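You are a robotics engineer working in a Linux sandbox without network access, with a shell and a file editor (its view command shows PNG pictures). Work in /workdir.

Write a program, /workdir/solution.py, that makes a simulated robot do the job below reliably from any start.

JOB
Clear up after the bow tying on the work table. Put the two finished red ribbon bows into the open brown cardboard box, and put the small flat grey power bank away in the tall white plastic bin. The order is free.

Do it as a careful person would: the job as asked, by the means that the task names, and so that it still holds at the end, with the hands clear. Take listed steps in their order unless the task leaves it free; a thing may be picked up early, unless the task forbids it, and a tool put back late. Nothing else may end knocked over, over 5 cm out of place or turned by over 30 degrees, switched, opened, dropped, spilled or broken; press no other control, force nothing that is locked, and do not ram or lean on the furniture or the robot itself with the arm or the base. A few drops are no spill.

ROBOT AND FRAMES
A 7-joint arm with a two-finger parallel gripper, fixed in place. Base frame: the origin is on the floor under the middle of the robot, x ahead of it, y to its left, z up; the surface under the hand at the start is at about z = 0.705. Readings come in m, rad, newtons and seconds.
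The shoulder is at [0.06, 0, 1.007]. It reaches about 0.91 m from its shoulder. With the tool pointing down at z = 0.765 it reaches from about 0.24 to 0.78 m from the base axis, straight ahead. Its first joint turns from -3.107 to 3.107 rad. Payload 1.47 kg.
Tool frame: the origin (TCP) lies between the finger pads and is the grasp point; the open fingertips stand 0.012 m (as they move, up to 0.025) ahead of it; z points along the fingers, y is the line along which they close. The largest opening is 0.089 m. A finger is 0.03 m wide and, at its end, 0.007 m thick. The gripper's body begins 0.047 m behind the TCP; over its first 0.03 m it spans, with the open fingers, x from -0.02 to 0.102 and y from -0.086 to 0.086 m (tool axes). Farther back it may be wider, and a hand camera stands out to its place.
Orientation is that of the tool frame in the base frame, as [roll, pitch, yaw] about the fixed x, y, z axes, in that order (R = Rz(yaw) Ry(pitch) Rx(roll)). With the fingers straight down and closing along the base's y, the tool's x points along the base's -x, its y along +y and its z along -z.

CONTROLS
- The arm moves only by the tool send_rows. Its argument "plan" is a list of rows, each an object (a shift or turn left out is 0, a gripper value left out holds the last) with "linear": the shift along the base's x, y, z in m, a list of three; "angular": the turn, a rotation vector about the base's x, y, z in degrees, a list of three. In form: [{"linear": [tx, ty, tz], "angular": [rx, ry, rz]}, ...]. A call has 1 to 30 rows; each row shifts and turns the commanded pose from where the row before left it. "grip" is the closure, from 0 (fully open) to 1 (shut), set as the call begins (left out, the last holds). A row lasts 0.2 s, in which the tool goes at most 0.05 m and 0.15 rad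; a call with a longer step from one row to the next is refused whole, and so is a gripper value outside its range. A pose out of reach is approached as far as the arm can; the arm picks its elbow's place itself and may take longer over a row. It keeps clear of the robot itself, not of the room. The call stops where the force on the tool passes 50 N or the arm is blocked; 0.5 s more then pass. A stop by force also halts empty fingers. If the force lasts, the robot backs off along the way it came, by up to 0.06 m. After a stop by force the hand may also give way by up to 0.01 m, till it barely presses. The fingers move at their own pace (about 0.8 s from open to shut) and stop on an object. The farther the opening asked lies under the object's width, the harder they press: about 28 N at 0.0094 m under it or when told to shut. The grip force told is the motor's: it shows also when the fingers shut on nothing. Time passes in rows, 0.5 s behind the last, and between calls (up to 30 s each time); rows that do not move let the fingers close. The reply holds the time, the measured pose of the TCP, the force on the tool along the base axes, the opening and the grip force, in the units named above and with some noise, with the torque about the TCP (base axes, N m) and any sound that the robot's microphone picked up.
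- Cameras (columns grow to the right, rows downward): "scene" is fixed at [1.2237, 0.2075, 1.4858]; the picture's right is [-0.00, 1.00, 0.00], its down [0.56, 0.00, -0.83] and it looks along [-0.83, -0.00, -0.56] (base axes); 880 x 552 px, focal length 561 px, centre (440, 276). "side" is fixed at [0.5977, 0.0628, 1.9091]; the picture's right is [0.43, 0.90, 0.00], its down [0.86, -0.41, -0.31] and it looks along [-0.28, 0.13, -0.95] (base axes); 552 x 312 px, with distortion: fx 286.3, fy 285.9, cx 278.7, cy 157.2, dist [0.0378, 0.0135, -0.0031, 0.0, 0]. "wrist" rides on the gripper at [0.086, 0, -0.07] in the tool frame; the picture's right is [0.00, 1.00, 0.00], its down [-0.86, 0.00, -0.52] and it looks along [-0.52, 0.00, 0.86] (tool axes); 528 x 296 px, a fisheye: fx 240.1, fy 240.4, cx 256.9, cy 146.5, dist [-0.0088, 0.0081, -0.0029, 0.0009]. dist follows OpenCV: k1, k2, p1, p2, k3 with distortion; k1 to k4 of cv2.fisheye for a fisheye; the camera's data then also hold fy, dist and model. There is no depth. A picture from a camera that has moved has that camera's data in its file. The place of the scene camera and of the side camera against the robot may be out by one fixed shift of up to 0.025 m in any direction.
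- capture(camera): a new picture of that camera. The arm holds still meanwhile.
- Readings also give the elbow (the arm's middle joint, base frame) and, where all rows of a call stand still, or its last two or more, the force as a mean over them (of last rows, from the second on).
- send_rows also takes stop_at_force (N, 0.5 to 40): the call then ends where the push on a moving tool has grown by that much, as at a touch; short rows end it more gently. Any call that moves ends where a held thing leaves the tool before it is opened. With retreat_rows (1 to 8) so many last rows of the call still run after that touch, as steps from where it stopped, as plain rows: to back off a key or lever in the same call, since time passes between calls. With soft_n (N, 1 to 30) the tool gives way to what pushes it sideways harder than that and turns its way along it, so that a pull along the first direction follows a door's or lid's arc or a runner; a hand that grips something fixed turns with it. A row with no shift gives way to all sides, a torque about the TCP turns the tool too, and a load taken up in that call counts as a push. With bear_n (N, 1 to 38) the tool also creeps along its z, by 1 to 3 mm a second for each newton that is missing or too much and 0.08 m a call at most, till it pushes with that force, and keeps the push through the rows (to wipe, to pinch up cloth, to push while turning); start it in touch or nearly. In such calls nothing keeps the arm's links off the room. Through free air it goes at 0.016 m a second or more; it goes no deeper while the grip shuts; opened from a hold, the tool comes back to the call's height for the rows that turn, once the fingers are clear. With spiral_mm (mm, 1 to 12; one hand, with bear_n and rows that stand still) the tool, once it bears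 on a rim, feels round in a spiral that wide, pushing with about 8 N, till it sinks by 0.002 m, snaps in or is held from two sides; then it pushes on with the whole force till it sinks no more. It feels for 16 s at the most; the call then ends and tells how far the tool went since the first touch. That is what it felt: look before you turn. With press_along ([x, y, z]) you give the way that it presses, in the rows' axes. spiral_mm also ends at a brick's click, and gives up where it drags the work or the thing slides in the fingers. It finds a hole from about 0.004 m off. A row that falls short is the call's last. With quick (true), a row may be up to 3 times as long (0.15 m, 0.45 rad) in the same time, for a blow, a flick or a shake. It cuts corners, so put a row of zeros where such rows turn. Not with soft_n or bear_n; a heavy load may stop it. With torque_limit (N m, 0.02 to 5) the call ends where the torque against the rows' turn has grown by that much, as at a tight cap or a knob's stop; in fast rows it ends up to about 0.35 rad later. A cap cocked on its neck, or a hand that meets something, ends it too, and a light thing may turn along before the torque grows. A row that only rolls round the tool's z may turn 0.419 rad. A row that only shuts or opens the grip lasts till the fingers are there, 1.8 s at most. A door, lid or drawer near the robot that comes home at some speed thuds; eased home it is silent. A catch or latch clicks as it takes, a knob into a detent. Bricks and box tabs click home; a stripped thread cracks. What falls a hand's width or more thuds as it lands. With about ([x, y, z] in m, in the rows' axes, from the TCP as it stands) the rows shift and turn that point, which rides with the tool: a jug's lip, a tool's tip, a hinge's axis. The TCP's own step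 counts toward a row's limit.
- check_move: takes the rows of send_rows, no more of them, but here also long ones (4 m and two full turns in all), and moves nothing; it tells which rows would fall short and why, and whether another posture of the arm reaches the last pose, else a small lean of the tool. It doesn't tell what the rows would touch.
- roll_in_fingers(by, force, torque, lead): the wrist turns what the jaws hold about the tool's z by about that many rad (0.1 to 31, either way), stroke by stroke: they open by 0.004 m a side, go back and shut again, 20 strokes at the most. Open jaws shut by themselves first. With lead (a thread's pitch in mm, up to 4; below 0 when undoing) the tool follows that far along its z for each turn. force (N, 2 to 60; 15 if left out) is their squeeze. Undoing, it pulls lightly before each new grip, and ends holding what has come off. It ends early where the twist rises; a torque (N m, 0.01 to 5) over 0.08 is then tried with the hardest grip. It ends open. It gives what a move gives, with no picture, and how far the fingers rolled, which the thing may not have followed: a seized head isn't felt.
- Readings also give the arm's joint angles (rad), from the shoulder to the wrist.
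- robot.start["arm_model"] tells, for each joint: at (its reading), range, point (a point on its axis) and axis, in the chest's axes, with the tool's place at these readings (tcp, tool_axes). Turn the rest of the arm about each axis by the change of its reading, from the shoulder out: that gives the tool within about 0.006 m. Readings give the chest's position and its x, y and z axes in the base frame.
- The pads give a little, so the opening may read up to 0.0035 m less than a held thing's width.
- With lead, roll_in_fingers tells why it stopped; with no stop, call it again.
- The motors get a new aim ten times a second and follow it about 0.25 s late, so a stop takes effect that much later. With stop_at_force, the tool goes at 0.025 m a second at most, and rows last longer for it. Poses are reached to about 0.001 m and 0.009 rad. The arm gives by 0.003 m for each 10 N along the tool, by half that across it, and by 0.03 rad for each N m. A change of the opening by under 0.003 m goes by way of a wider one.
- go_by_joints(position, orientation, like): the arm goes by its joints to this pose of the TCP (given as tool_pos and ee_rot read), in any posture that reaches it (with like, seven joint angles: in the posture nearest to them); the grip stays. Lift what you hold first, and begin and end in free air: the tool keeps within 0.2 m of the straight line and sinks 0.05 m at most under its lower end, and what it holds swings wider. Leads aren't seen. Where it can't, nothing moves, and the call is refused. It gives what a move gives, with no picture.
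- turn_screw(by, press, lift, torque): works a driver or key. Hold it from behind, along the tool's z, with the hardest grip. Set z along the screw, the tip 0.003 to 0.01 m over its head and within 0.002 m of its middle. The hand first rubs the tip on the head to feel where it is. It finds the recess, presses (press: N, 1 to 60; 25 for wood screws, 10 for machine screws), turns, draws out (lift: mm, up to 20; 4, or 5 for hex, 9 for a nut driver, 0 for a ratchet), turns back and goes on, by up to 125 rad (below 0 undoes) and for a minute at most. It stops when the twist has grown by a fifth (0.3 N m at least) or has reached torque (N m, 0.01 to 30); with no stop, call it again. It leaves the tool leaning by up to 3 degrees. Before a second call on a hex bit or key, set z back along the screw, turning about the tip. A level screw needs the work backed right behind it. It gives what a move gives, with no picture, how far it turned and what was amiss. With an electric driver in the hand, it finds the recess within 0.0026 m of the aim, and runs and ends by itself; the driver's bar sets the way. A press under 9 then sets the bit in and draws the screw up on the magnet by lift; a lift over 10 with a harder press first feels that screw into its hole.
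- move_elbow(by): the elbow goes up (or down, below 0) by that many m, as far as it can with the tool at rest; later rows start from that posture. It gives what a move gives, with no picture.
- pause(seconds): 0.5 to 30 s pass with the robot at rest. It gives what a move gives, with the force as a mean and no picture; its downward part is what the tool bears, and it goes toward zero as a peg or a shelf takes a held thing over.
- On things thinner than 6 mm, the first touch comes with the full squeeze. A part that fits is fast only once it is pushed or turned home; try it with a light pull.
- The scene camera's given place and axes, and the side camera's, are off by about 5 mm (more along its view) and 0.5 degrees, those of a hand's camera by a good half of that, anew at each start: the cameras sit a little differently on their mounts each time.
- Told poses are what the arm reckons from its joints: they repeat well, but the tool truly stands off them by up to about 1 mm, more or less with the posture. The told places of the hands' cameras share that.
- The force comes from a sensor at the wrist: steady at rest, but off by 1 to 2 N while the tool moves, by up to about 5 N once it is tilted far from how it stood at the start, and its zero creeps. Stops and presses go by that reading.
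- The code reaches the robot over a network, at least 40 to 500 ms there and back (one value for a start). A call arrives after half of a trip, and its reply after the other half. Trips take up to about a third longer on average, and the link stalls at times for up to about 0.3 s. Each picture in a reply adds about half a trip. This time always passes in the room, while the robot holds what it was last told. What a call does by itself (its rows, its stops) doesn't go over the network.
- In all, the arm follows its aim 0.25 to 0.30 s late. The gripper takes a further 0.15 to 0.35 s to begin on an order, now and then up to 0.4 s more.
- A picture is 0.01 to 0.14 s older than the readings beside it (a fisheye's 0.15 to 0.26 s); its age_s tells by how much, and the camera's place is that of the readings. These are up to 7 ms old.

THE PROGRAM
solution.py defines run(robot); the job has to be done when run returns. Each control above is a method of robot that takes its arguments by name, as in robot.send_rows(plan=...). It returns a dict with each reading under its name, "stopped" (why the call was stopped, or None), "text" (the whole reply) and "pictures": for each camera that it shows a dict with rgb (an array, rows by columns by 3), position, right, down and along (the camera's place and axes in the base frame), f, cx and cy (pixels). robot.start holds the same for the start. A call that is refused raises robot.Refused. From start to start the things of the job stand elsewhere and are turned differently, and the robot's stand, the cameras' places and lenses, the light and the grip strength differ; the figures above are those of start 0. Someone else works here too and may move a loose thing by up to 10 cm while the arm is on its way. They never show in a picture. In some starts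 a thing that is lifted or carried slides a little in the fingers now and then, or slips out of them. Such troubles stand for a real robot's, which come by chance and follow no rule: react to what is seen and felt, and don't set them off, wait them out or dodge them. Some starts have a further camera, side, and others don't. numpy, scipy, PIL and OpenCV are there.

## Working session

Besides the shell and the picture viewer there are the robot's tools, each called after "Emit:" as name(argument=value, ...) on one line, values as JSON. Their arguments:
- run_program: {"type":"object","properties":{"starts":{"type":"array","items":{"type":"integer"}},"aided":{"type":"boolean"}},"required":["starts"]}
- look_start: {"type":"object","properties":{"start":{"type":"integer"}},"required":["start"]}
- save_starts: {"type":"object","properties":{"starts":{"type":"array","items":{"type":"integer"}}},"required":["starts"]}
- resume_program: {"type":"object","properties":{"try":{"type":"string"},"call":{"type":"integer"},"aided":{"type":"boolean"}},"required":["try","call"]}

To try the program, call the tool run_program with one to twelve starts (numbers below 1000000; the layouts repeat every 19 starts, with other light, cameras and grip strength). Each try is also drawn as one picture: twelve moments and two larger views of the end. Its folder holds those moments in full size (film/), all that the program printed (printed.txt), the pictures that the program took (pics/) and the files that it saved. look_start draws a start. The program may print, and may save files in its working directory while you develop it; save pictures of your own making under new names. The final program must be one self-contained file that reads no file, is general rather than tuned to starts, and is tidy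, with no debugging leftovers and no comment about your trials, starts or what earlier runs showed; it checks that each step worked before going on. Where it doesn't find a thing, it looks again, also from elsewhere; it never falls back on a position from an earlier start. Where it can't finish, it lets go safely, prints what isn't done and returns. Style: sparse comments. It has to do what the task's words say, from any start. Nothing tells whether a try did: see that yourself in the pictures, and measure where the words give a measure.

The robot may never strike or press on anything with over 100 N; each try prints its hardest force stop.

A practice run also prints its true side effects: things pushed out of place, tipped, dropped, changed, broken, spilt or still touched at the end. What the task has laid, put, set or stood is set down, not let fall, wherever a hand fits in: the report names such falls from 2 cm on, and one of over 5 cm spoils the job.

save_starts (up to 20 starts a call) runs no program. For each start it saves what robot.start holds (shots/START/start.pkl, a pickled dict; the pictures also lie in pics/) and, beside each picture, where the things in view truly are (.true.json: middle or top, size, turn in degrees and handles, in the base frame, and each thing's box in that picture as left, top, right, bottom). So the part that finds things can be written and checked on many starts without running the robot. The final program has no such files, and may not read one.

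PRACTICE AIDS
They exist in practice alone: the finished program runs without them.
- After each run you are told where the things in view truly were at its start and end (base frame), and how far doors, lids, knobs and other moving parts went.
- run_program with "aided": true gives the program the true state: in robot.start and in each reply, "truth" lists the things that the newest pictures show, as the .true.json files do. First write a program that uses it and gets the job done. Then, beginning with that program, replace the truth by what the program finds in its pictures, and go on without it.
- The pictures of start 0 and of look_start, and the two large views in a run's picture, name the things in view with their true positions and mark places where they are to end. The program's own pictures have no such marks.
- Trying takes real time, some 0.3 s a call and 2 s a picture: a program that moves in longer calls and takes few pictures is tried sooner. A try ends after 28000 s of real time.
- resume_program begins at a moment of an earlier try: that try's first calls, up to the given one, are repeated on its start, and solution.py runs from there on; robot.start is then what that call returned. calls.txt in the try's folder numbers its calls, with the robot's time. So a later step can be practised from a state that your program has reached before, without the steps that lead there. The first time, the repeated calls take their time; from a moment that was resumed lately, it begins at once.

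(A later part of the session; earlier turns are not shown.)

View /workdir/tmp/m1.png

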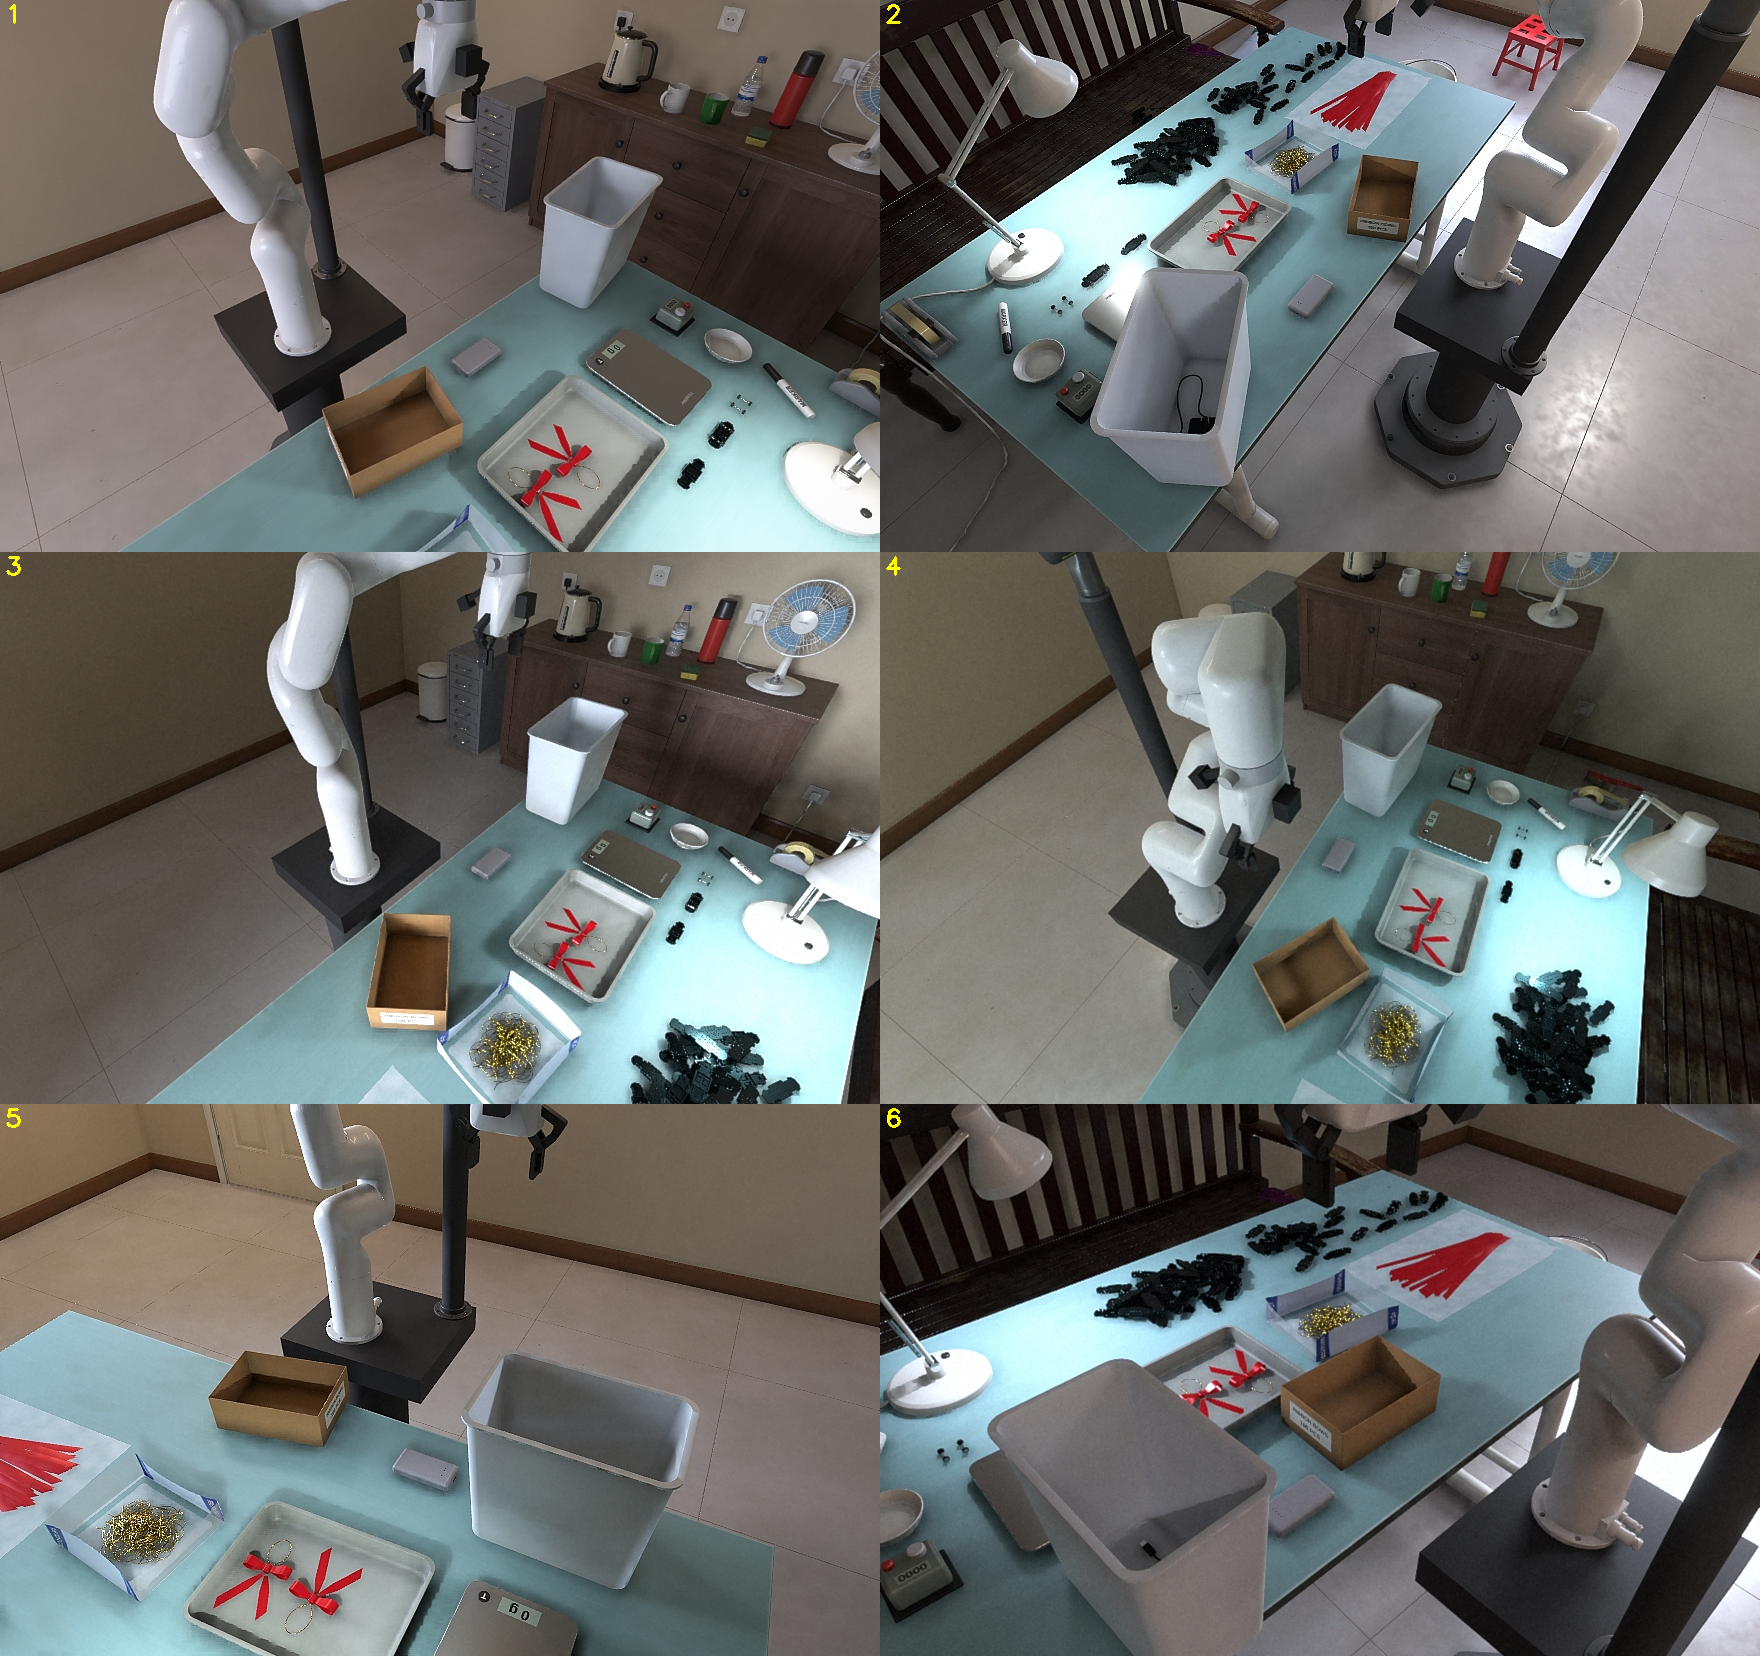

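View /workdir/tmp/m2.png

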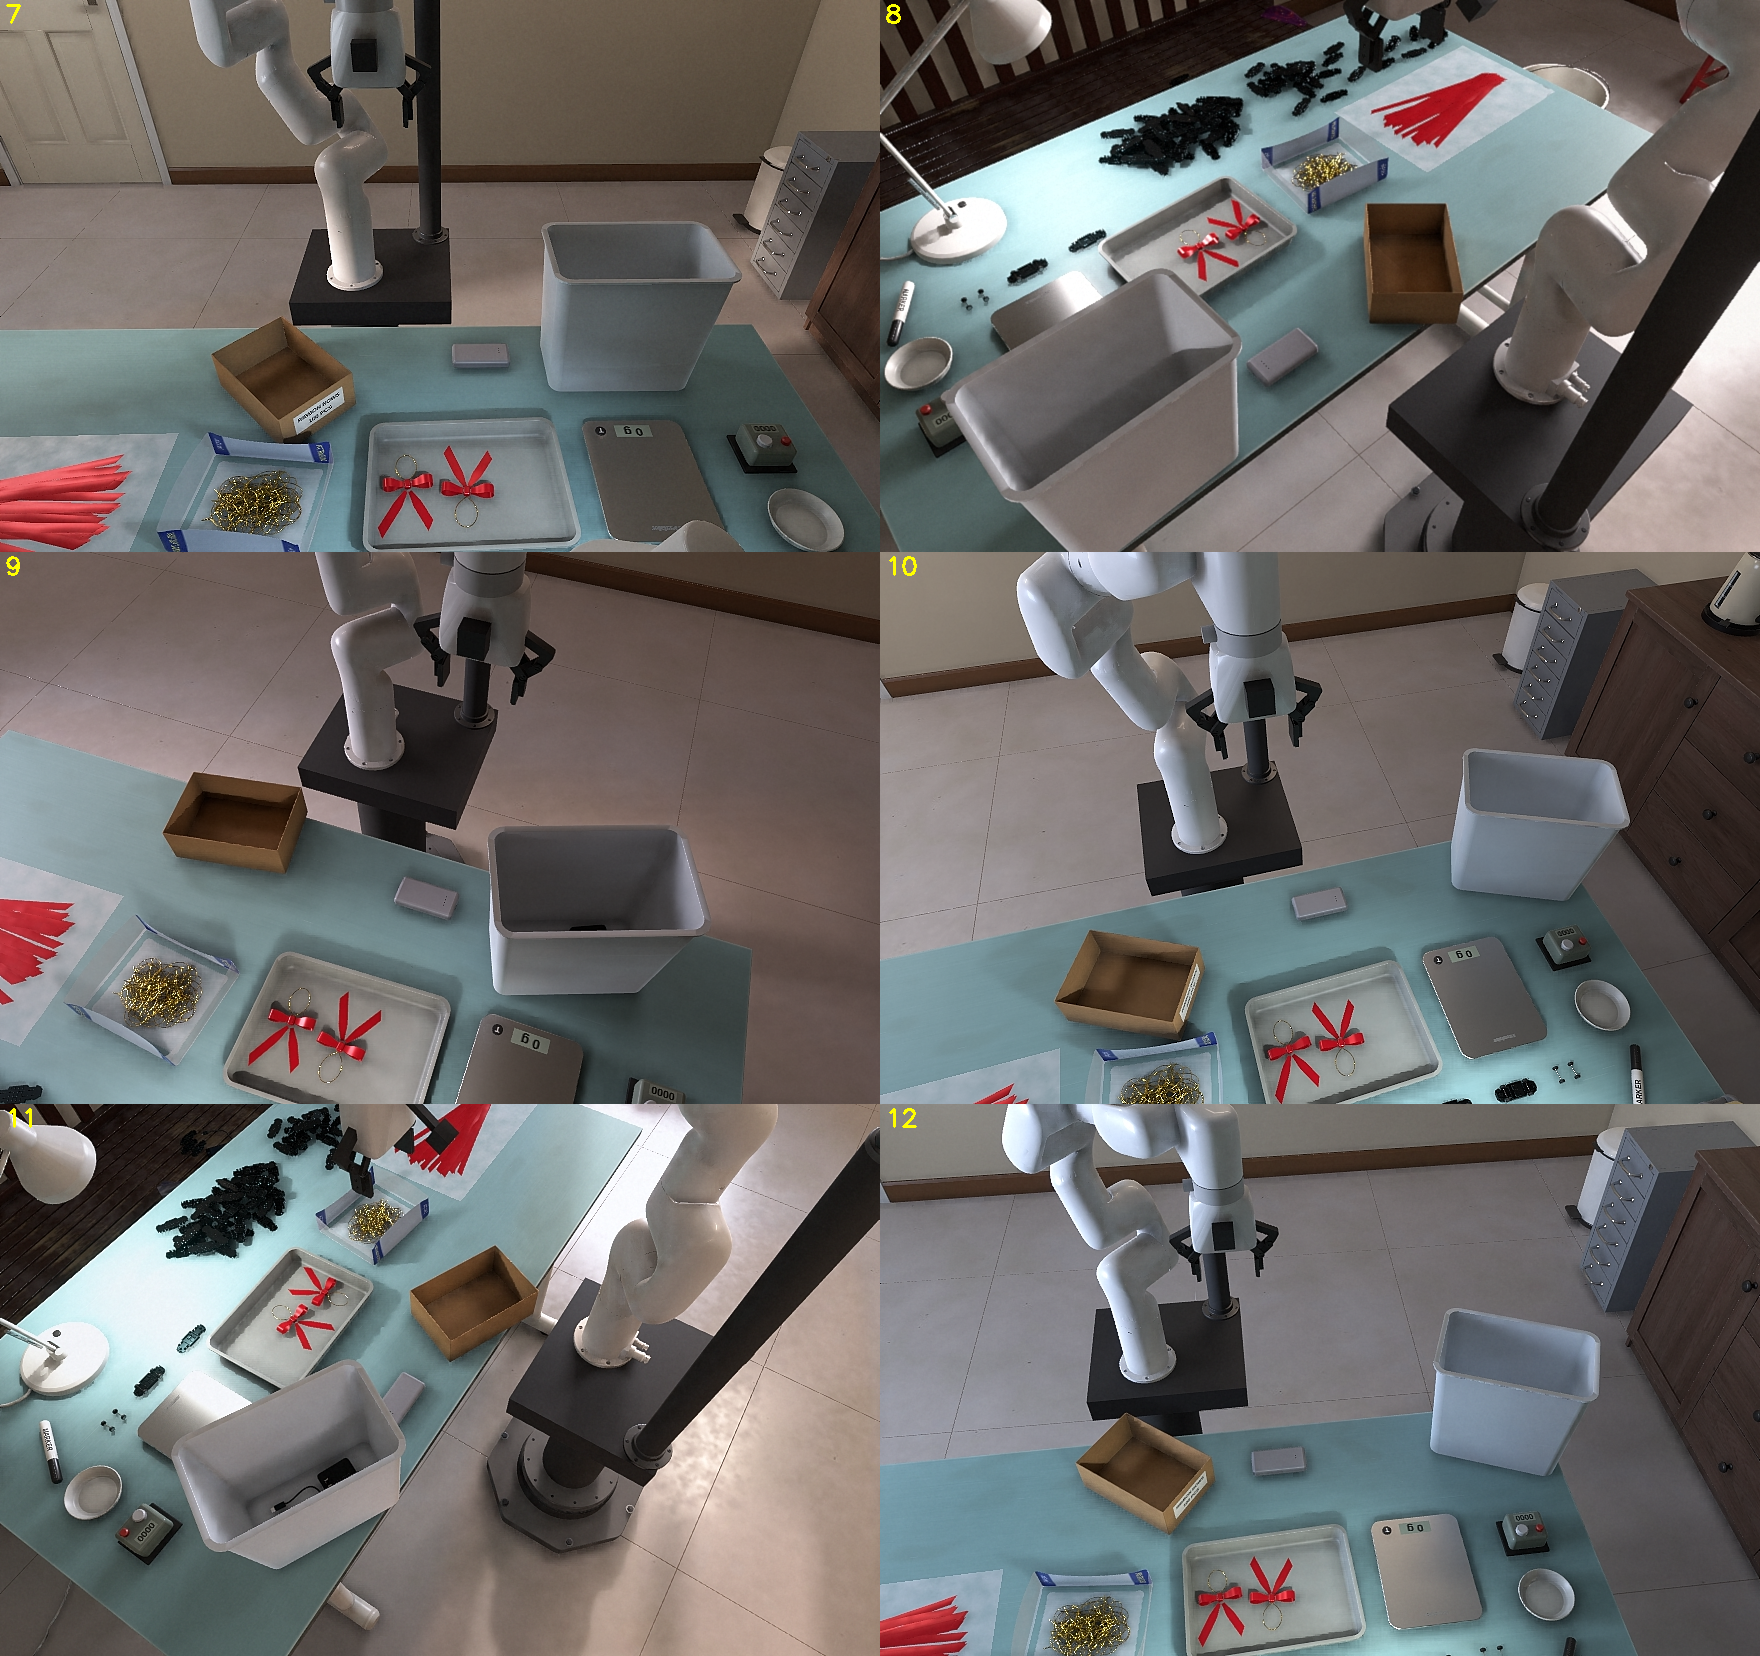

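View /workdir/tmp/m3.png

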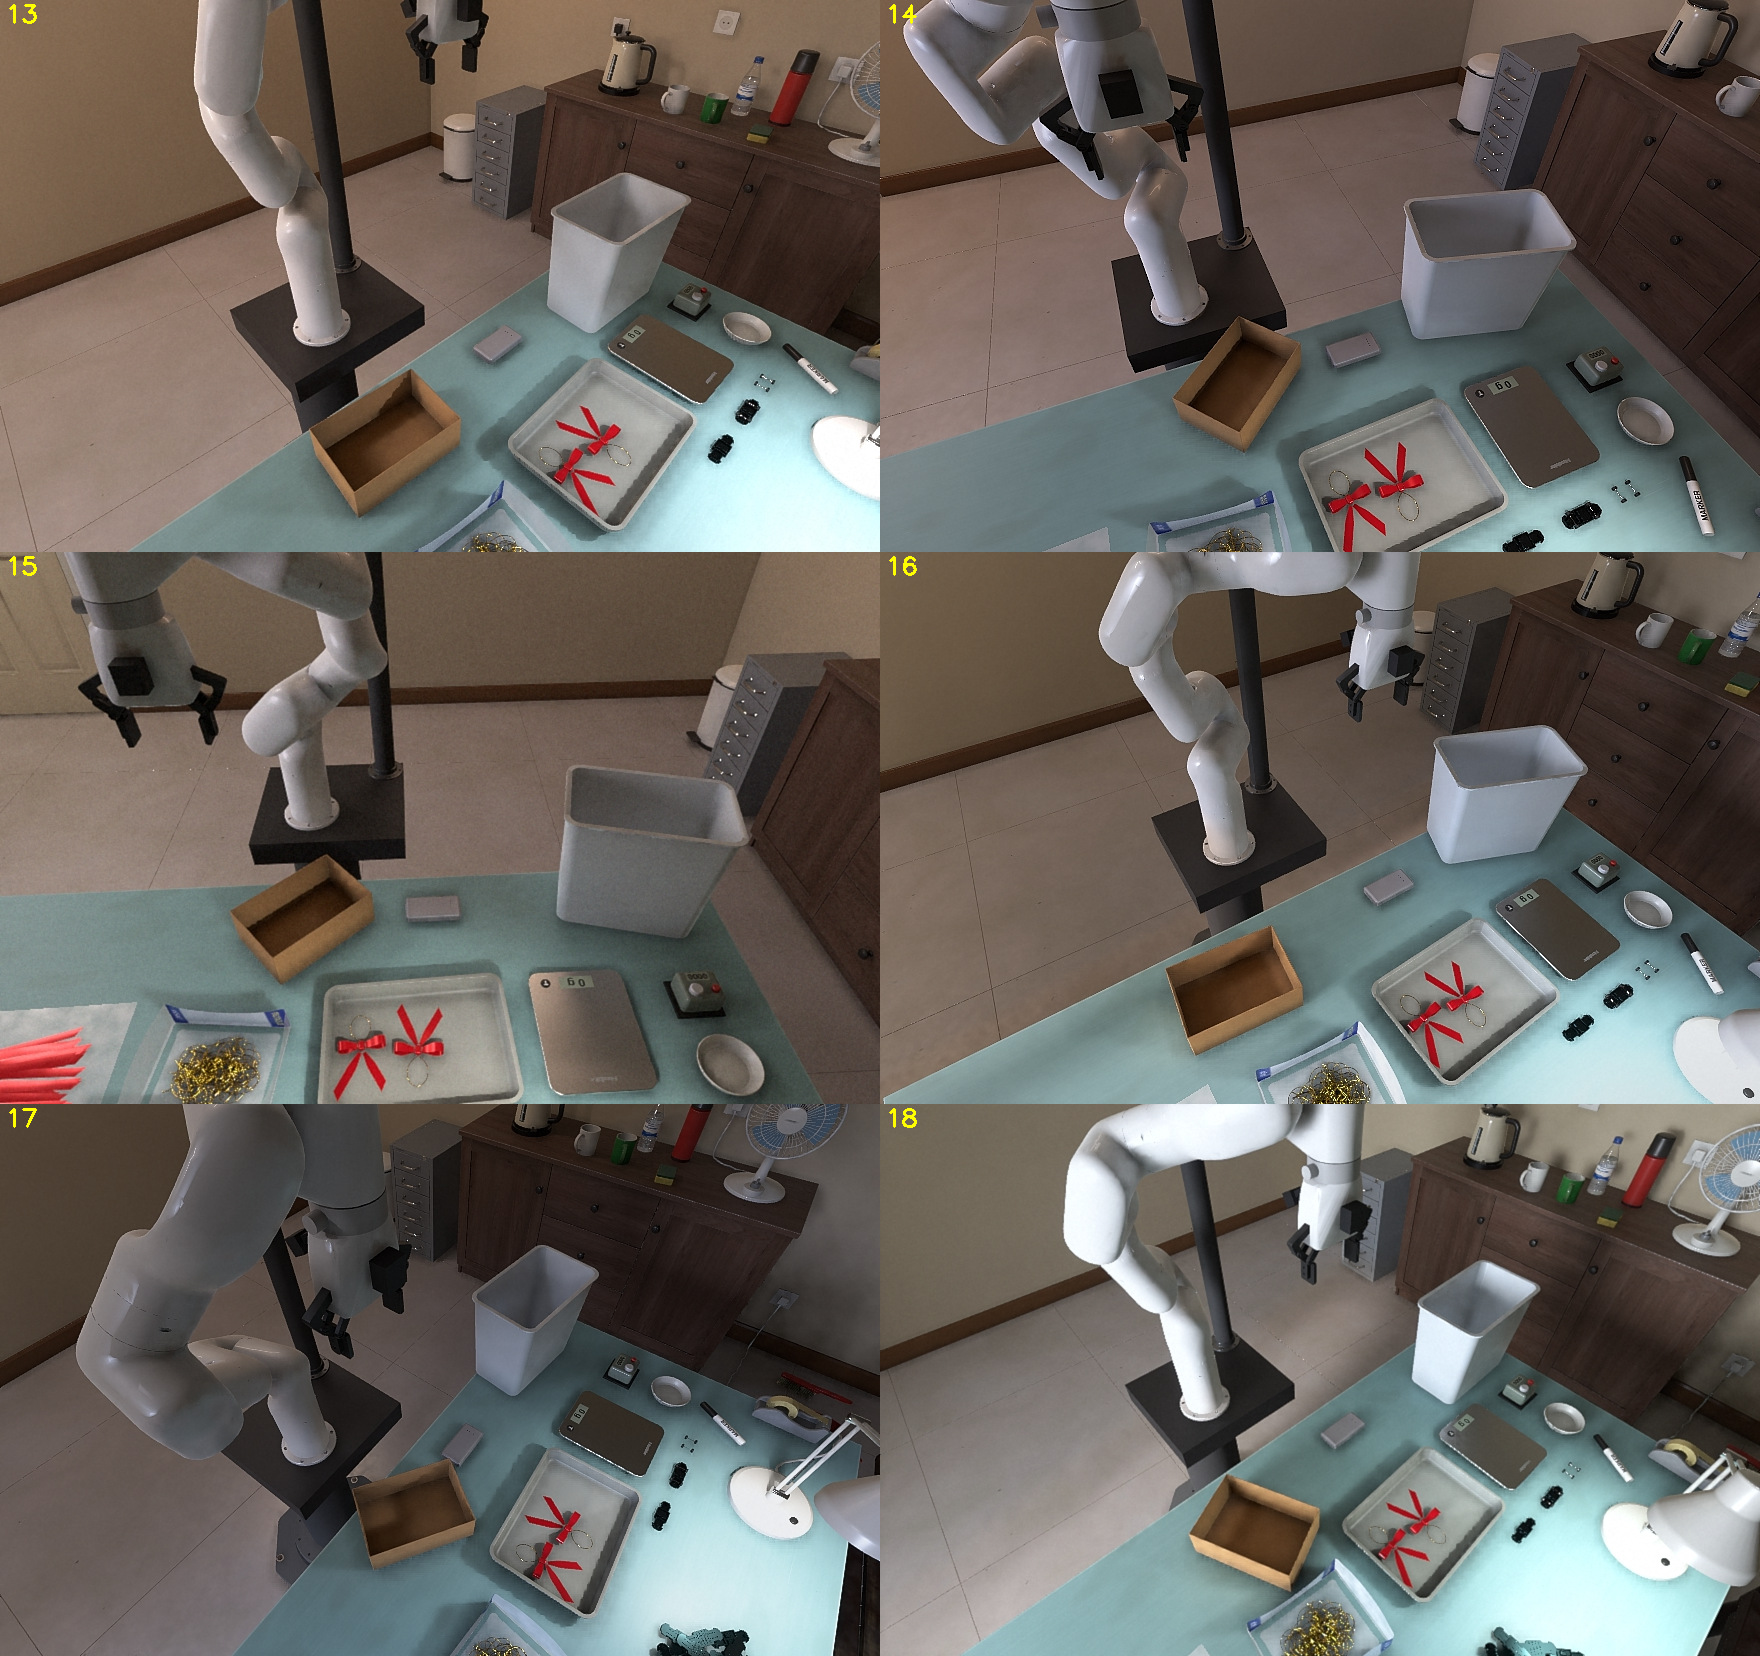

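View /workdir/tmp/m4.png

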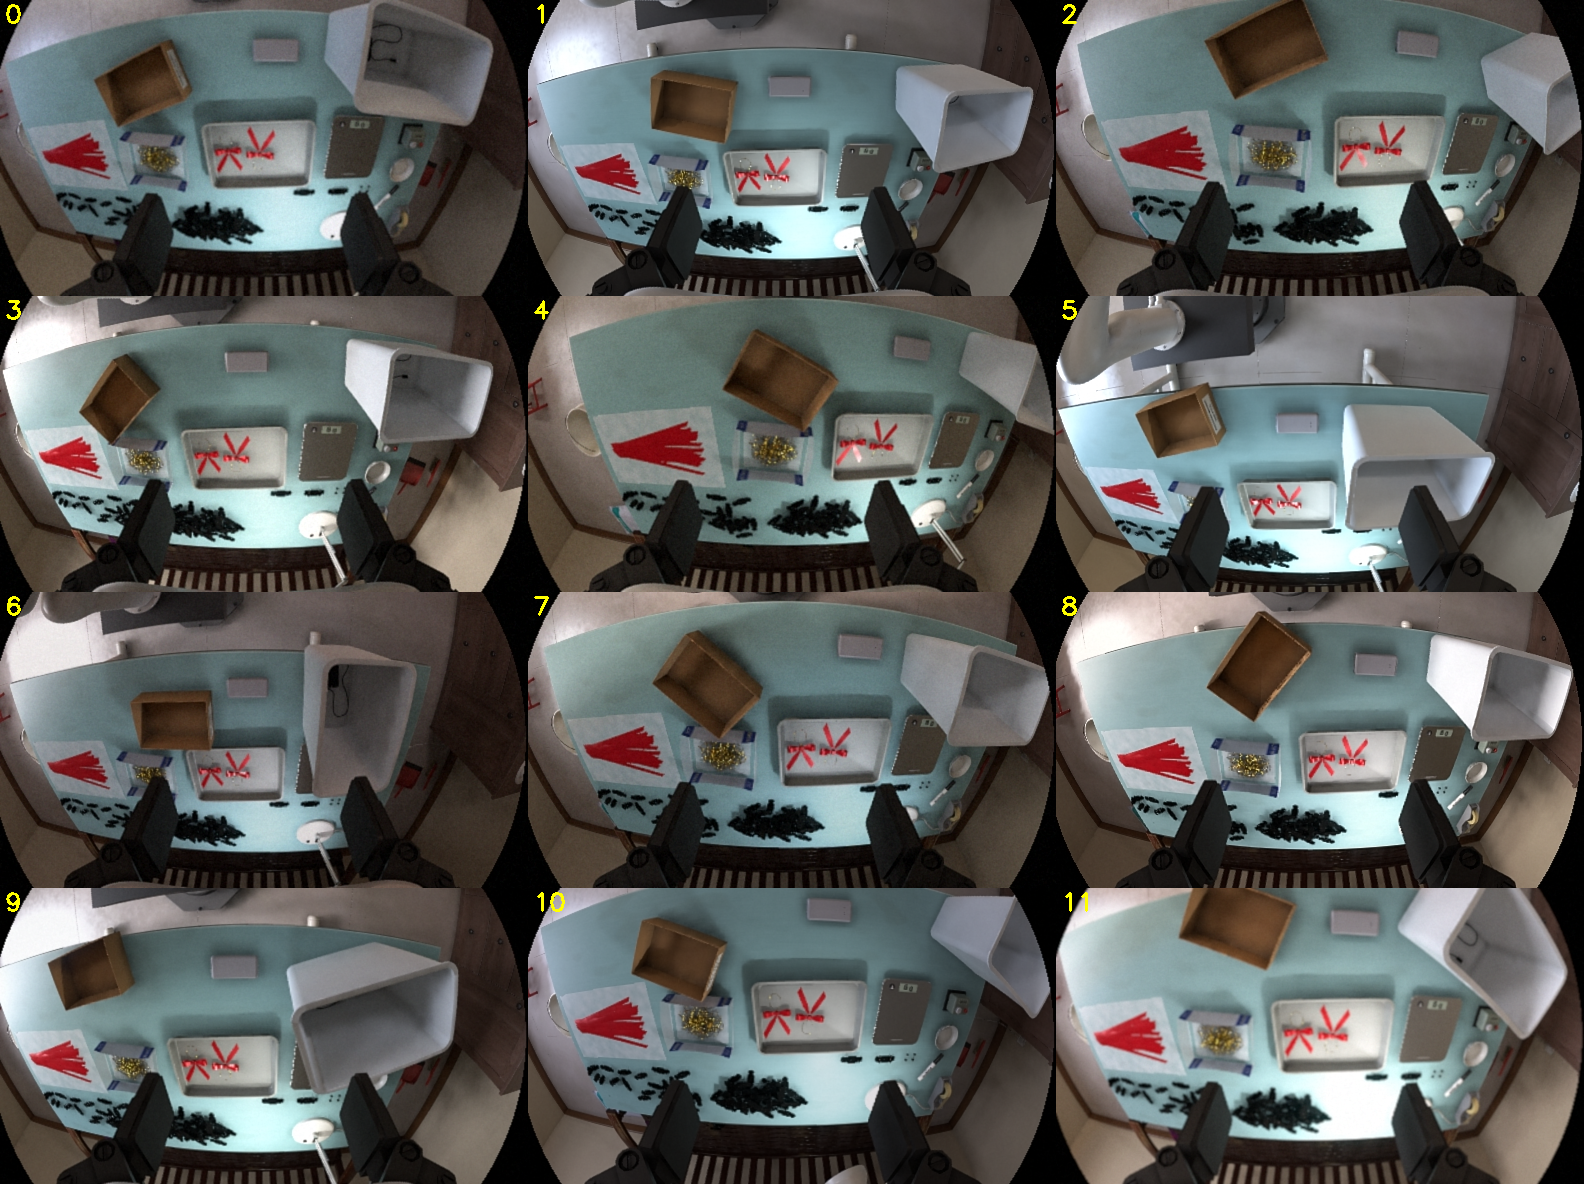

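```bash
cd /workdir; cat > solution.py <<'E'
import numpy as np, pickle
from scipy.spatial.transform import Rotation as Rot
DOWN=np.diag([-1.,1,-1])
def Rz(a): return Rot.from_euler('z',a,degrees=True).as_matrix()
def Ry(a): return Rot.from_euler('y',a,degrees=True).as_matrix()
class A:
    def __init__(s,r): s.r=r; s.last=r.start; s.log=[]
    def pose(s): return np.array(s.last['tool_pos']),Rot.from_euler('xyz',s.last['ee_rot']).as_matrix()
    def go(s,p,R,step=.04,**k):
        p0,R0=s.pose(); d=np.array(p)-p0; w=Rot.from_matrix(R@R0.T).as_rotvec()
        n=int(max(1,np.ceil(np.linalg.norm(d)/step),np.ceil(np.linalg.norm(w)/.13)))
        s.last=s.r.send_rows(plan=[{'linear':(d/n).tolist(),'angular':np.degrees(w/n).tolist()}]*n,**k)
        print(np.round(p,3),s.last['text'].replace('\n',' | '),list(s.last.get('pictures',{})))
    def cap(s,c,tag):
        o=s.r.capture(camera=c); s.log.append((tag,c,o,s.last))
        return o
def run(robot):
    a=A(robot)
    print(robot.start.keys(), robot.start['truth'])
    a.go([.7,.2,1.12],DOWN); o=a.cap('scene','f_open'); print(o.keys(),o['text'])
    a.go([.7,.2,1.12],DOWN,grip=.37); a.go([.7,.2,1.12],DOWN); a.cap('scene','f_56')
    a.go([.7,.2,1.12],DOWN,grip=.775); a.go([.7,.2,1.12],DOWN); a.cap('scene','f_20')
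    a.go([.7,.2,1.12],Rz(90)@DOWN); a.cap('scene','s_20')
    a.go([.7,.2,1.12],DOWN,grip=0)
    a.go([.7,.2,1.05],Ry(35)@DOWN);
    a.go([.6,.2,1.1],DOWN)
    a.go([.68,.19,.85],DOWN); a.cap('wrist','bows')
    a.go([.68,.19,.78],DOWN); a.cap('wrist','bows2')
    a.go([.55,.2,1.1],DOWN)
    a.go([.42,.523,1.1],DOWN); a.cap('wrist','bin')
    a.go([.369,.56,1.05],Rz(87)@DOWN); a.cap('wrist','bin2')
    a.go([.369,.56,1.1],Rz(87)@Ry(20)@DOWN); a.cap('wrist','bin3')
    print(robot.check_move(plan=[{'linear':[0,.3,0]}]))
    pickle.dump(a.log,open('log.pkl','wb'))
E
```

```text
(no output)
```

Emit:
run_program(starts=[0], aided=true)

```text
start 0: the program ran to its end; ended at 32 s after 25 calls; force stops 0; side effects: none; picture: runs/002_start0/film.png
truly, at the start (base frame, m): ribbon bow middle [0.686, 0.137, 0.713], turned 96.0 degrees; small packing box middle [0.464, -0.073, 0.745], turned -163.0 degrees; ribbon bow middle [0.699, 0.23, 0.713], turned -94.0 degrees; grey power bank middle [0.4, 0.27, 0.715], turned 90.0 degrees; white plastic bin middle [0.369, 0.523, 0.84], turned 87.0 degrees
truly, at the end (base frame, m): ribbon bow middle [0.686, 0.137, 0.713], turned 96.0 degrees; small packing box middle [0.464, -0.073, 0.745], turned -163.0 degrees; ribbon bow middle [0.699, 0.23, 0.713], turned -94.0 degrees; grey power bank middle [0.4, 0.27, 0.715], turned 90.0 degrees; white plastic bin middle [0.369, 0.523, 0.84], turned 87.0 degrees; black charger middle [0.378, 0.477, 0.732], turned 91.0 degrees; charger lead's plug middle [0.402, 0.594, 0.715], turned 88.0 degrees; charger lead middle [0.346, 0.517, 0.712]; kitchen scale tare button middle [0.594, 0.46, 0.724], slid to -0.0 (shut 0.0, open 0.002); tally counter count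 key middle [0.642, 0.706, 0.755], slid to -0.0 (shut 0.0, open 0.005); tally counter clear key middle [0.642, 0.74, 0.755], slid to -0.0 (shut 0.0, open 0.005); tally counter middle [0.63, 0.72, 0.728], turned 90.0 degrees
truly, parts that move: kitchen scale tare button slides from 0 (shut) to 2 (open) mm: -0 at the start, -0 to -0 on the way, -0 at the end; tally counter count key slides from 0 (shut) to 5 (open) mm: -0 at the start, -0 to -0 on the way, -0 at the end; tally counter clear key slides from 0 (shut) to 5 (open) mm: -0 at the start, -0 to -0 on the way, -0 at the end
t the shoulder); short by 0.014 m and 0.122 rad) | joints allow a turn about the tool's z of: [6.109, 0.0] | chest position: [0.0002, -0.0001, 1.007] | chest axes: [[1.0, 0.0, 0.0], [0.0, 1.0, 0.0], [0.0, 0.0, 1.0]] []
{'stopped': None, 'text': 'would fall short: row 1 (row 1: joint 7 at its end (1 is at the shoulder); short by 0.299 m and 0.0 rad; no clear posture reaches the last pose from here)', 'would fall short': 'row 1 (row 1: joint 7 at its end (1 is at the shoulder); short by 0.299 m and 0.0 rad; no clear posture reaches the last pose from here)', 'truth': [{'name': 'ribbon bow', 'centre': [0.686, 0.137, 0.713], 'size': [0.011, 0.016, 0.009], 'yaw': 96.0, 'tilt': 0, 'foot_top_z': [0.709, 0.718]}, {'name': 'small packing box', 'centre': [0.464, -0.073, 0.745], 'size': [0.15, 0.22, 0.08], 'yaw': -163.0, 'tilt': 0, 'foot_top_z': [0.705, 0.785]}, {'name': 'ribbon bow', 'centre': [0.699, 0.23, 0.713], 'size': [0.011, 0.016, 0.009], 'yaw': -94.0, 'tilt': 0, 'foot_top_z': [0.709, 0.718]}, {'name': 'grey power bank', 'centre': [0.4, 0.27, 0.715], 'size': [0.112, 0.056, 0.02], 'yaw': 90.0, 'tilt': 0, 'foot_top_z': [0.705, 0.725]}, {'name': 'white plastic bin', 'centre': [0.369, 0.523, 0.84],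 'size': [0.283, 0.169, 0.27], 'yaw': 87.0, 'tilt': 0, 'foot_top_z': [0.705, 0.975]}, {'name': 'black charger', 'centre': [0.378, 0.477, 0.732], 'size': [0.066, 0.066, 0.046], 'yaw': 91.0, 'tilt': 0, 'foot_top_z': [0.709, 0.755]}, {'name': "charger lead's plug", 'centre': [0.402, 0.594, 0.715], 'size': [0.027, 0.011, 0.007], 'yaw': 88.0, 'tilt': 10, 'foot_top_z': [0.709, 0.72]}, {'name': 'charger lead', 'centre': [0.346, 0.517, 0.712], 'corners': [[0.313, 0.604, 0.711], [0.32, 0.421, 0.711], [0.369, 0.416, 0.717], [0.402, 0.582, 0.713]], 'top_z': 0.723}, {'name': 'kitchen scale tare button', 'centre': [0.594, 0.46, 0.724], 'handles': [[0.594, 0.46, 0.726]], 'moves': 'slides', 'axis': [0.0, 0.0, -1.0], 'now': -0.0, 'shut_open': [0.0, 0.002]}, {'name': 'tally counter count key', 'centre': [0.642, 0.706, 0.755], 'handles': [[0.642, 0.706, 0.76]], 'moves': 'slides', 'axis': [0.0, 0.0, -1.0], 'now': -0.0, 'shut_open': [0.0, 0.005]}, {'name': 'tally counter clear key', 'centre': [0.642, 0.74, 0.755], 'handles': [[0.642, 0.74, 0.76]], 'moves': 'slides', 'axis': [0.0, 0.0, -1.0], 'now': -0.0, 'shut_open': [0.0, 0.005]}, {'name': 'tally counter', 'centre': [0.63, 0.72, 0.728], 'size': [0.085, 0.075, 0.046], 'yaw': 90.0, 'tilt': 0, 'foot_top_z': [0.705, 0.751]}], 'pictures': {}}
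```

```bash
cd /workdir; ls -R runs/002_start0; cut -c1-700 runs/002_start0/printed.txt; cat runs/002_start0/calls.txt | cut -c1-200
```

```text
runs/002_start0:
calls.txt
film
film.png
log.pkl
pics
printed.txt
solution.py

runs/002_start0/film:
00_0s.png
01_2s.png
02_2s.png
03_6s.png
04_9s.png
05_10s.png
06_10s.png
07_17s.png
08_22s.png
09_30s.png
10_30s.png
11_32s.png

runs/002_start0/pics:
000_scene.json
000_scene.png
000_side.json
000_side.png
000_wrist.json
000_wrist.png
002_scene.json
002_scene.png
005_scene.json
005_scene.png
008_scene.json
008_scene.png
010_scene.json
010_scene.png
016_wrist.json
016_wrist.png
018_wrist.json
018_wrist.png
022_wrist.json
022_wrist.png
025_wrist.json
025_wrist.png
027_wrist.json
027_wrist.png
dict_keys(['stopped', 'text', 'clock', 'tool_pos', 'ee_rot', 'force', 'moment', 'width', 'grasp_force', 'joint angles', 'elbow', 'chest position', 'chest axes', 'truth', 'pictures', 'arm_model']) [{'name': 'ribbon bow', 'centre': [0.686, 0.137, 0.713], 'size': [0.011, 0.016, 0.009], 'yaw': 96.0, 'tilt': 0, 'foot_top_z': [0.709, 0.718]}, {'name': 'small packing box', 'centre': [0.464, -0.073, 0.745], 'size': [0.15, 0.22, 0.08], 'yaw': -163.0, 'tilt': 0, 'foot_top_z': [0.705, 0.785]}, {'name': 'ribbon bow', 'centre': [0.699, 0.23, 0.713], 'size': [0.011, 0.016, 0.009], 'yaw': -94.0, 'tilt': 0, 'foot_top_z': [0.709, 0.718]}, {'name': 'grey power bank', 'centre': [0.4, 0.27, 0.715], 'size': [0.1
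[0.7  0.2  1.12] clock: 2.1 | tool_pos: [0.6169, 0.2064, 1.1511] | ee_rot: [-3.142, 0.0, -3.142] | force: [0.2, -0.3, 0.0] | moment: [0.05, 0.03, 0.0] | width: 0.0887 | grasp_force: 0.0 | joint angles: [0.37, 0.744, -0.056, 0.405, 0.042, 1.993, -2.796] | elbow: [0.282, 0.0829, 1.187] | out of reach, approached as far as the arm can: row 6 (row 6: the arm is stretched; short by 0.011 m and 0.0 rad) | joints allow a turn about the tool's z of: [5.934, -0.175] | chest position: [0.0003, -0.0001, 1.007] | chest axes: [[1.0, 0.0, 0.0], [0.0, 1.0, 0.0], [0.0, 0.0, 1.0]] []
dict_keys(['stopped', 'text', 'taken', 'truth', 'pictures']) taken
[0.7  0.2  1.12] clock: 4.2 | tool_pos: [0.6174, 0.2066, 1.1507] | ee_rot: [-3.142, 0.0, -3.142] | force: [0.0, -0.2, 0.1] | moment: [0.03, 0.0, -0.01] | width: 0.056 | grasp_force: 0.1 | joint angles: [0.37, 0.745, -0.058, 0.407, 0.042, 1.991, -2.796] | elbow: [0.282, 0.0829, 1.187] | out of reach, approached as far as the arm can: row 1 (row 1: the arm is stretched; short by 0.029 m and 0.0 rad) | joints allow a turn about the tool's z of: [5.934, -0.175] | chest position: [0.0002, -0.0001, 1.007] | chest axes: [[1.0, 0.0, 0.0], [0.0, 1.0, 0.0], [0.0, 0.0, 1.0]] []
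[0.7  0.2  1.12] clock: 5.2 | tool_pos: [0.6186, 0.2058, 1.1499] | ee_rot: [-3.142, 0.002, -3.142] | force: [0.3, -0.2, -0.3] | moment: [0.02, 0.04, 0.0] | width: 0.056 | grasp_force: 0.0 | joint angles: [0.365, 0.759, -0.054, 0.382, 0.04, 1.998, -2.798] | elbow: [0.2849, 0.0831, 1.184] | out of reach, approached as far as the arm can: row 1 (row 1: the arm is stretched; short by 0.027 m and 0.0 rad) | joints allow a turn about the tool's z of: [5.934, -0.175] | chest position: [0.0002, -0.0001, 1.007] | chest axes: [[1.0, 0.0, 0.0], [0.0, 1.0, 0.0], [0.0, 0.0, 1.0]] []
[0.7  0.2  1.12] clock: 7.2 | tool_pos: [0.6194, 0.2057, 1.1487] | ee_rot: [-3.142, 0.002, -3.142] | force: [0.1, 0.0, -0.1] | moment: [0.01, 0.02, 0.0] | width: 0.02 | grasp_force: 0.0 | joint angles: [0.365, 0.759, -0.054, 0.386, 0.04, 1.995, -2.8] | elbow: [0.285, 0.0828, 1.1829] | out of reach, approached as far as the arm can: row 1 (row 1: the arm is stretched; short by 0.027 m and 0.0 rad) | joints allow a turn about the tool's z of: [5.934, -0.175] | chest position: [0.0002, -0.0001, 1.007] | chest axes: [[1.0, 0.0, 0.0], [0.0, 1.0, 0.0], [0.0, 0.0, 1.0]] []
[0.7  0.2  1.12] clock: 8.3 | tool_pos: [0.6216, 0.2047, 1.1464] | ee_rot: [-3.142, 0.002, -3.142] | force: [-0.1, -0.2, 0.2] | moment: [0.03, -0.01, 0.0] | width: 0.02 | grasp_force: 0.1 | joint angles: [0.363, 0.761, -0.052, 0.389, 0.04, 1.99, -2.801] | elbow: [0.2861, 0.0827, 1.183] | out of reach, approached as far as the arm can: row 1 (row 1: the arm is stretched; short by 0.027 m and 0.0 rad) | joints allow a turn about the tool's z of: [5.934, -0.175] | chest position: [0.0002, -0.0001, 1.007] | chest axes: [[1.0, 0.0, 0.0], [0.0, 1.0, 0.0], [0.0, 0.0, 1.0]] []
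[0.7  0.2  1.12] clock: 9.8 | tool_pos: [0.6241, 0.2047, 1.1444] | ee_rot: [3.14, 0.003, -3.068] | force: [-0.1, 0.0, 0.0] | moment: [-0.01, -0.02, 0.0] | width: 0.02 | grasp_force: 0.0 | joint angles: [0.36, 0.763, -0.044, 0.394, 0.033, 1.979, -2.875] | elbow: [0.2861, 0.0819, 1.1819] | out of reach, approached as far as the arm can: row 1 (row 1: the arm is stretched; short by 0.003 m and 0.052 rad) | joints allow a turn about the tool's z of: [5.934, -0.175] | chest position: [0.0002, -0.0001, 1.007] | chest axes: [[1.0, 0.0, 0.0], [0.0, 1.0, 0.0], [0.0, 0.0, 1.0]] []
[0.7  0.2  1.12] clock: 11.9 | tool_pos: [0.6256, 0.2041, 1.1432] | ee_rot: [3.14, 0.003, -3.068] | force: [-0.1, -0.1, 0.1] | moment: [0.01, -0.02, -0.01] | width: 0.0887 | grasp_force: 0.3 | joint angles: [0.356, 0.764, -0.044, 0.398, 0.033, 1.976, -2.876] | elbow: [0.2861, 0.0819, 1.1819] | out of reach, approached as far as the arm can: row 1 (row 1: the arm is stretched; short by 0.038 m and 0.035 rad) | joints allow a turn about the tool's z of: [5.934, -0.175] | chest position: [0.0002, -0.0001, 1.007] | chest axes: [[1.0, 0.0, 0.0], [0.0, 1.0, 0.0], [0.0, 0.0, 1.0]] []
[0.7  0.2  1.05] clock: 12.9 | tool_pos: [0.6256, 0.2041, 1.1433] | ee_rot: [3.14, 0.005, -3.068] | force: [0.0, -0.1, 0.0] | moment: [0.02, 0.0, 0.0] | width: 0.0887 | grasp_force: 0.1 | joint angles: [0.356, 0.764, -0.044, 0.398, 0.033, 1.976, -2.876] | elbow: [0.2861, 0.0819, 1.1819] | out of reach, approached as far as the arm can: row 1 (row 1: the arm is stretched; short by 0.024 m and 0.122 rad) | joints allow a turn about the tool's z of: [5.934, -0.175] | chest position: [0.0002, -0.0001, 1.007] | chest axes: [[1.0, 0.0, 0.0], [0.0, 1.0, 0.0], [0.0, 0.0, 1.0]] []
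[0.6 0.2 1.1] clock: 14.5 | tool_pos: [0.5994, 0.2001, 1.1002] | ee_rot: [-3.14, -0.002, -3.14] | force: [-0.1, -0.3, -0.1] | moment: [0.04, -0.01, -0.01] | width: 0.0887 | grasp_force: 0.2 | joint angles: [0.342, 0.391, 0.021, 1.147, -0.01, 1.607, -2.784] | elbow: [0.21, 0.0549, 1.2581] | joints allow a turn about the tool's z of: [6.109, -0.349] | chest position: [0.0002, -0.0001, 1.007] | chest axes: [[1.0, 0.0, 0.0], [0.0, 1.0, 0.0], [0.0, 0.0, 1.0]] []
[0.68 0.19 0.85] clock: 16.9 | tool_pos: [0.6802, 0.1904, 0.8498] | ee_rot: [-3.138, -0.004, -3.14] | force: [0.0, -0.2, -0.4] | moment: [0.02, 0.0, -0.01] | width: 0.0887 | grasp_force: 0.0 | joint angles: [0.271, 0.733, 0.04, 1.328, -0.033, 1.084, -2.827] | elbow: [0.286, 0.0648, 1.1899] | joints allow a turn about the tool's z of: [6.283, -0.349] | chest position: [0.0002, -0.0001, 1.007] | chest axes: [[1.0, 0.0, 0.0], [0.0, 1.0, 0.0], [0.0, 0.0, 1.0]] []
[0.68 0.19 0.78] clock: 19.3 | tool_pos: [0.6809, 0.1894, 0.7806] | ee_rot: [3.135, 0.005, 3.136] | force: [0.2, 0.0, -0.1] | moment: [0.0, 0.03, 0.0] | width: 0.0887 | grasp_force: 0.0 | joint angles: [0.284, 0.82, 0.014, 1.389, -0.007, 0.925, -2.838] | elbow: [0.3, 0.0709, 1.1692] | joints allow a turn about the tool's z of: [6.283, -0.524] | chest position: [0.0002, -0.0001, 1.007] | chest axes: [[1.0, 0.0, 0.0], [0.0, 1.0, 0.0], [0.0, 0.0, 1.0]] []
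[0.55 0.2  1.1 ] clock: 22.4 | tool_pos: [0.5492, 0.2007, 1.0996] | ee_rot: [3.14, 0.002, -3.138] | force: [0.1, 0.3, -0.6] | moment: [-0.03, 0.02, 0.0] | width: 0.0887 | grasp_force: 0.0 | joint angles: [0.305, 0.188, 0.096, 1.431, -0.017, 1.52, -2.744] | elbow: [0.16, 0.037, 1.285] | joints allow a turn about the tool's z of: [5.76, -0.349] | chest position: [0.0003, -0.0001, 1.007] | chest axes: [[1.0, 0.0, -0.0001], [0.0, 1.0, 0.0], [0.0001, 0.0, 1.0]] []
[0.42  0.523 1.1  ] clock: 25.2 | tool_pos: [0.4232, 0.5123, 1.0985] | ee_rot: [-3.142, 0.002, -3.14] | force: [0.1, -0.2, -0.1] | moment: [0.04, 0.02, 0.0] | width: 0.0887 | grasp_force: 0.0 | joint angles: [0.887, 0.777, 0.215, 0.532, -0.157, 1.841, -2.145] | elbow: [0.2041, 0.1949, 1.1799] | out of reach, approached as far as the arm can: row 9 (row 9: the arm is stretched; short by 0.011 m and 0.0 rad) | joints allow a turn about the tool's z of: [5.236, -0.873] | chest position: [0.0002, -0.0, 1.007] | chest axes: [[1.0, 0.0001, 0.0], [-0.0001, 1.0, 0.0], [0.0, 0.0, 1.0]] []
[0.369 0.56  1.05 ] clock: 29.8 | tool_pos: [0.3736, 0.5544, 1.0556] | ee_rot: [-3.138, 0.0, -1.787] | force: [0.0, -0.2, -0.3] | moment: [0.03, 0.0, 0.0] | width: 0.0887 | grasp_force: 0.1 | joint angles: [0.621, 1.194, 1.936, 0.745, -1.566, 2.089, -3.058] | elbow: [0.2471, 0.1949, 1.1321] | out of reach, approached as far as the arm can: row 12 (row 12: joint 7 at its end (1 is at the shoulder); short by 0.007 m and 0.122 rad) | joints allow a turn about the tool's z of: [6.109, 0.0] | chest position: [0.0002, -0.0001, 1.007] | chest axes: [[1.0, 0.0, 0.0], [0.0, 1.0, 0.0], [0.0, 0.0, 1.0]] []
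[0.369 0.56  1.1  ] clock: 31.3 | tool_pos: [0.3728, 0.5544, 1.0552] | ee_rot: [-3.14, 0.0, -1.787] | force: [-0.2, -0.1, -0.1] | moment: [0.01, -0.03, 0.0] | width: 0.0887 | grasp_force: 0.1 | joint angles: [0.62, 1.196, 1.936, 0.752, -1.564, 2.089, -3.053] | elbow: [0.2481, 0.194, 1.132] | out of reach, approached as far as the arm can: row 1 (row 1: joint 7 at its end (1 is at the shoulder); short by 0.014 m and 0.122 rad) | joints allow a turn about the tool's z of: [6.109, 0.0] | chest position: [0.0002, -0.0001, 1.007] | chest axes: [[1.0, 0.0, 0.0], [0.0, 1.0, 0.0], [0.0, 0.0, 1.0]] []
{'stopped': None, 'text': 'would fall short: row 1 (row 1: joint 7 at its end (1 is at the shoulder); short by 0.299 m and 0.0 rad; no clear posture reaches the last pose from here)', 'would fall short': 'row 1 (row 1: joint 7 at its end (1 is at the shoulder); short by 0.299 m and 0.0 rad; no clear posture reaches the last pose from here)', 'truth': [{'name': 'ribbon bow', 'centre': [0.686, 0.137, 0.713], 'size': [0.011, 0.016, 0.009], 'yaw': 96.0, 'tilt': 0, 'foot_top_z': [0.709, 0.718]}, {'name': 'small packing box', 'centre': [0.464, -0.073, 0.745], 'size': [0.15, 0.22, 0.08], 'yaw': -163.0, 'tilt': 0, 'foot_top_z': [0.705, 0.785]}, {'name': 'ribbon bow', 'centre': [0.699, 0.23, 0.713], 
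1 2.1 s send_rows
2 2.5 s capture
3 4.2 s send_rows
4 5.2 s send_rows
5 5.5 s capture
6 7.2 s send_rows
7 8.3 s send_rows
8 8.6 s capture
9 9.8 s send_rows
10 10.1 s capture
11 11.9 s send_rows
12 12.9 s send_rows
13 14.5 s send_rows
14 16.9 s send_rows
15 17.2 s capture
16 19.3 s send_rows
17 19.6 s capture
18 22.4 s send_rows
19 25.2 s send_rows
20 25.5 s capture
21 29.8 s send_rows
22 30.1 s capture
23 31.3 s send_rows
24 31.6 s capture
25 32.1 s check_move
```

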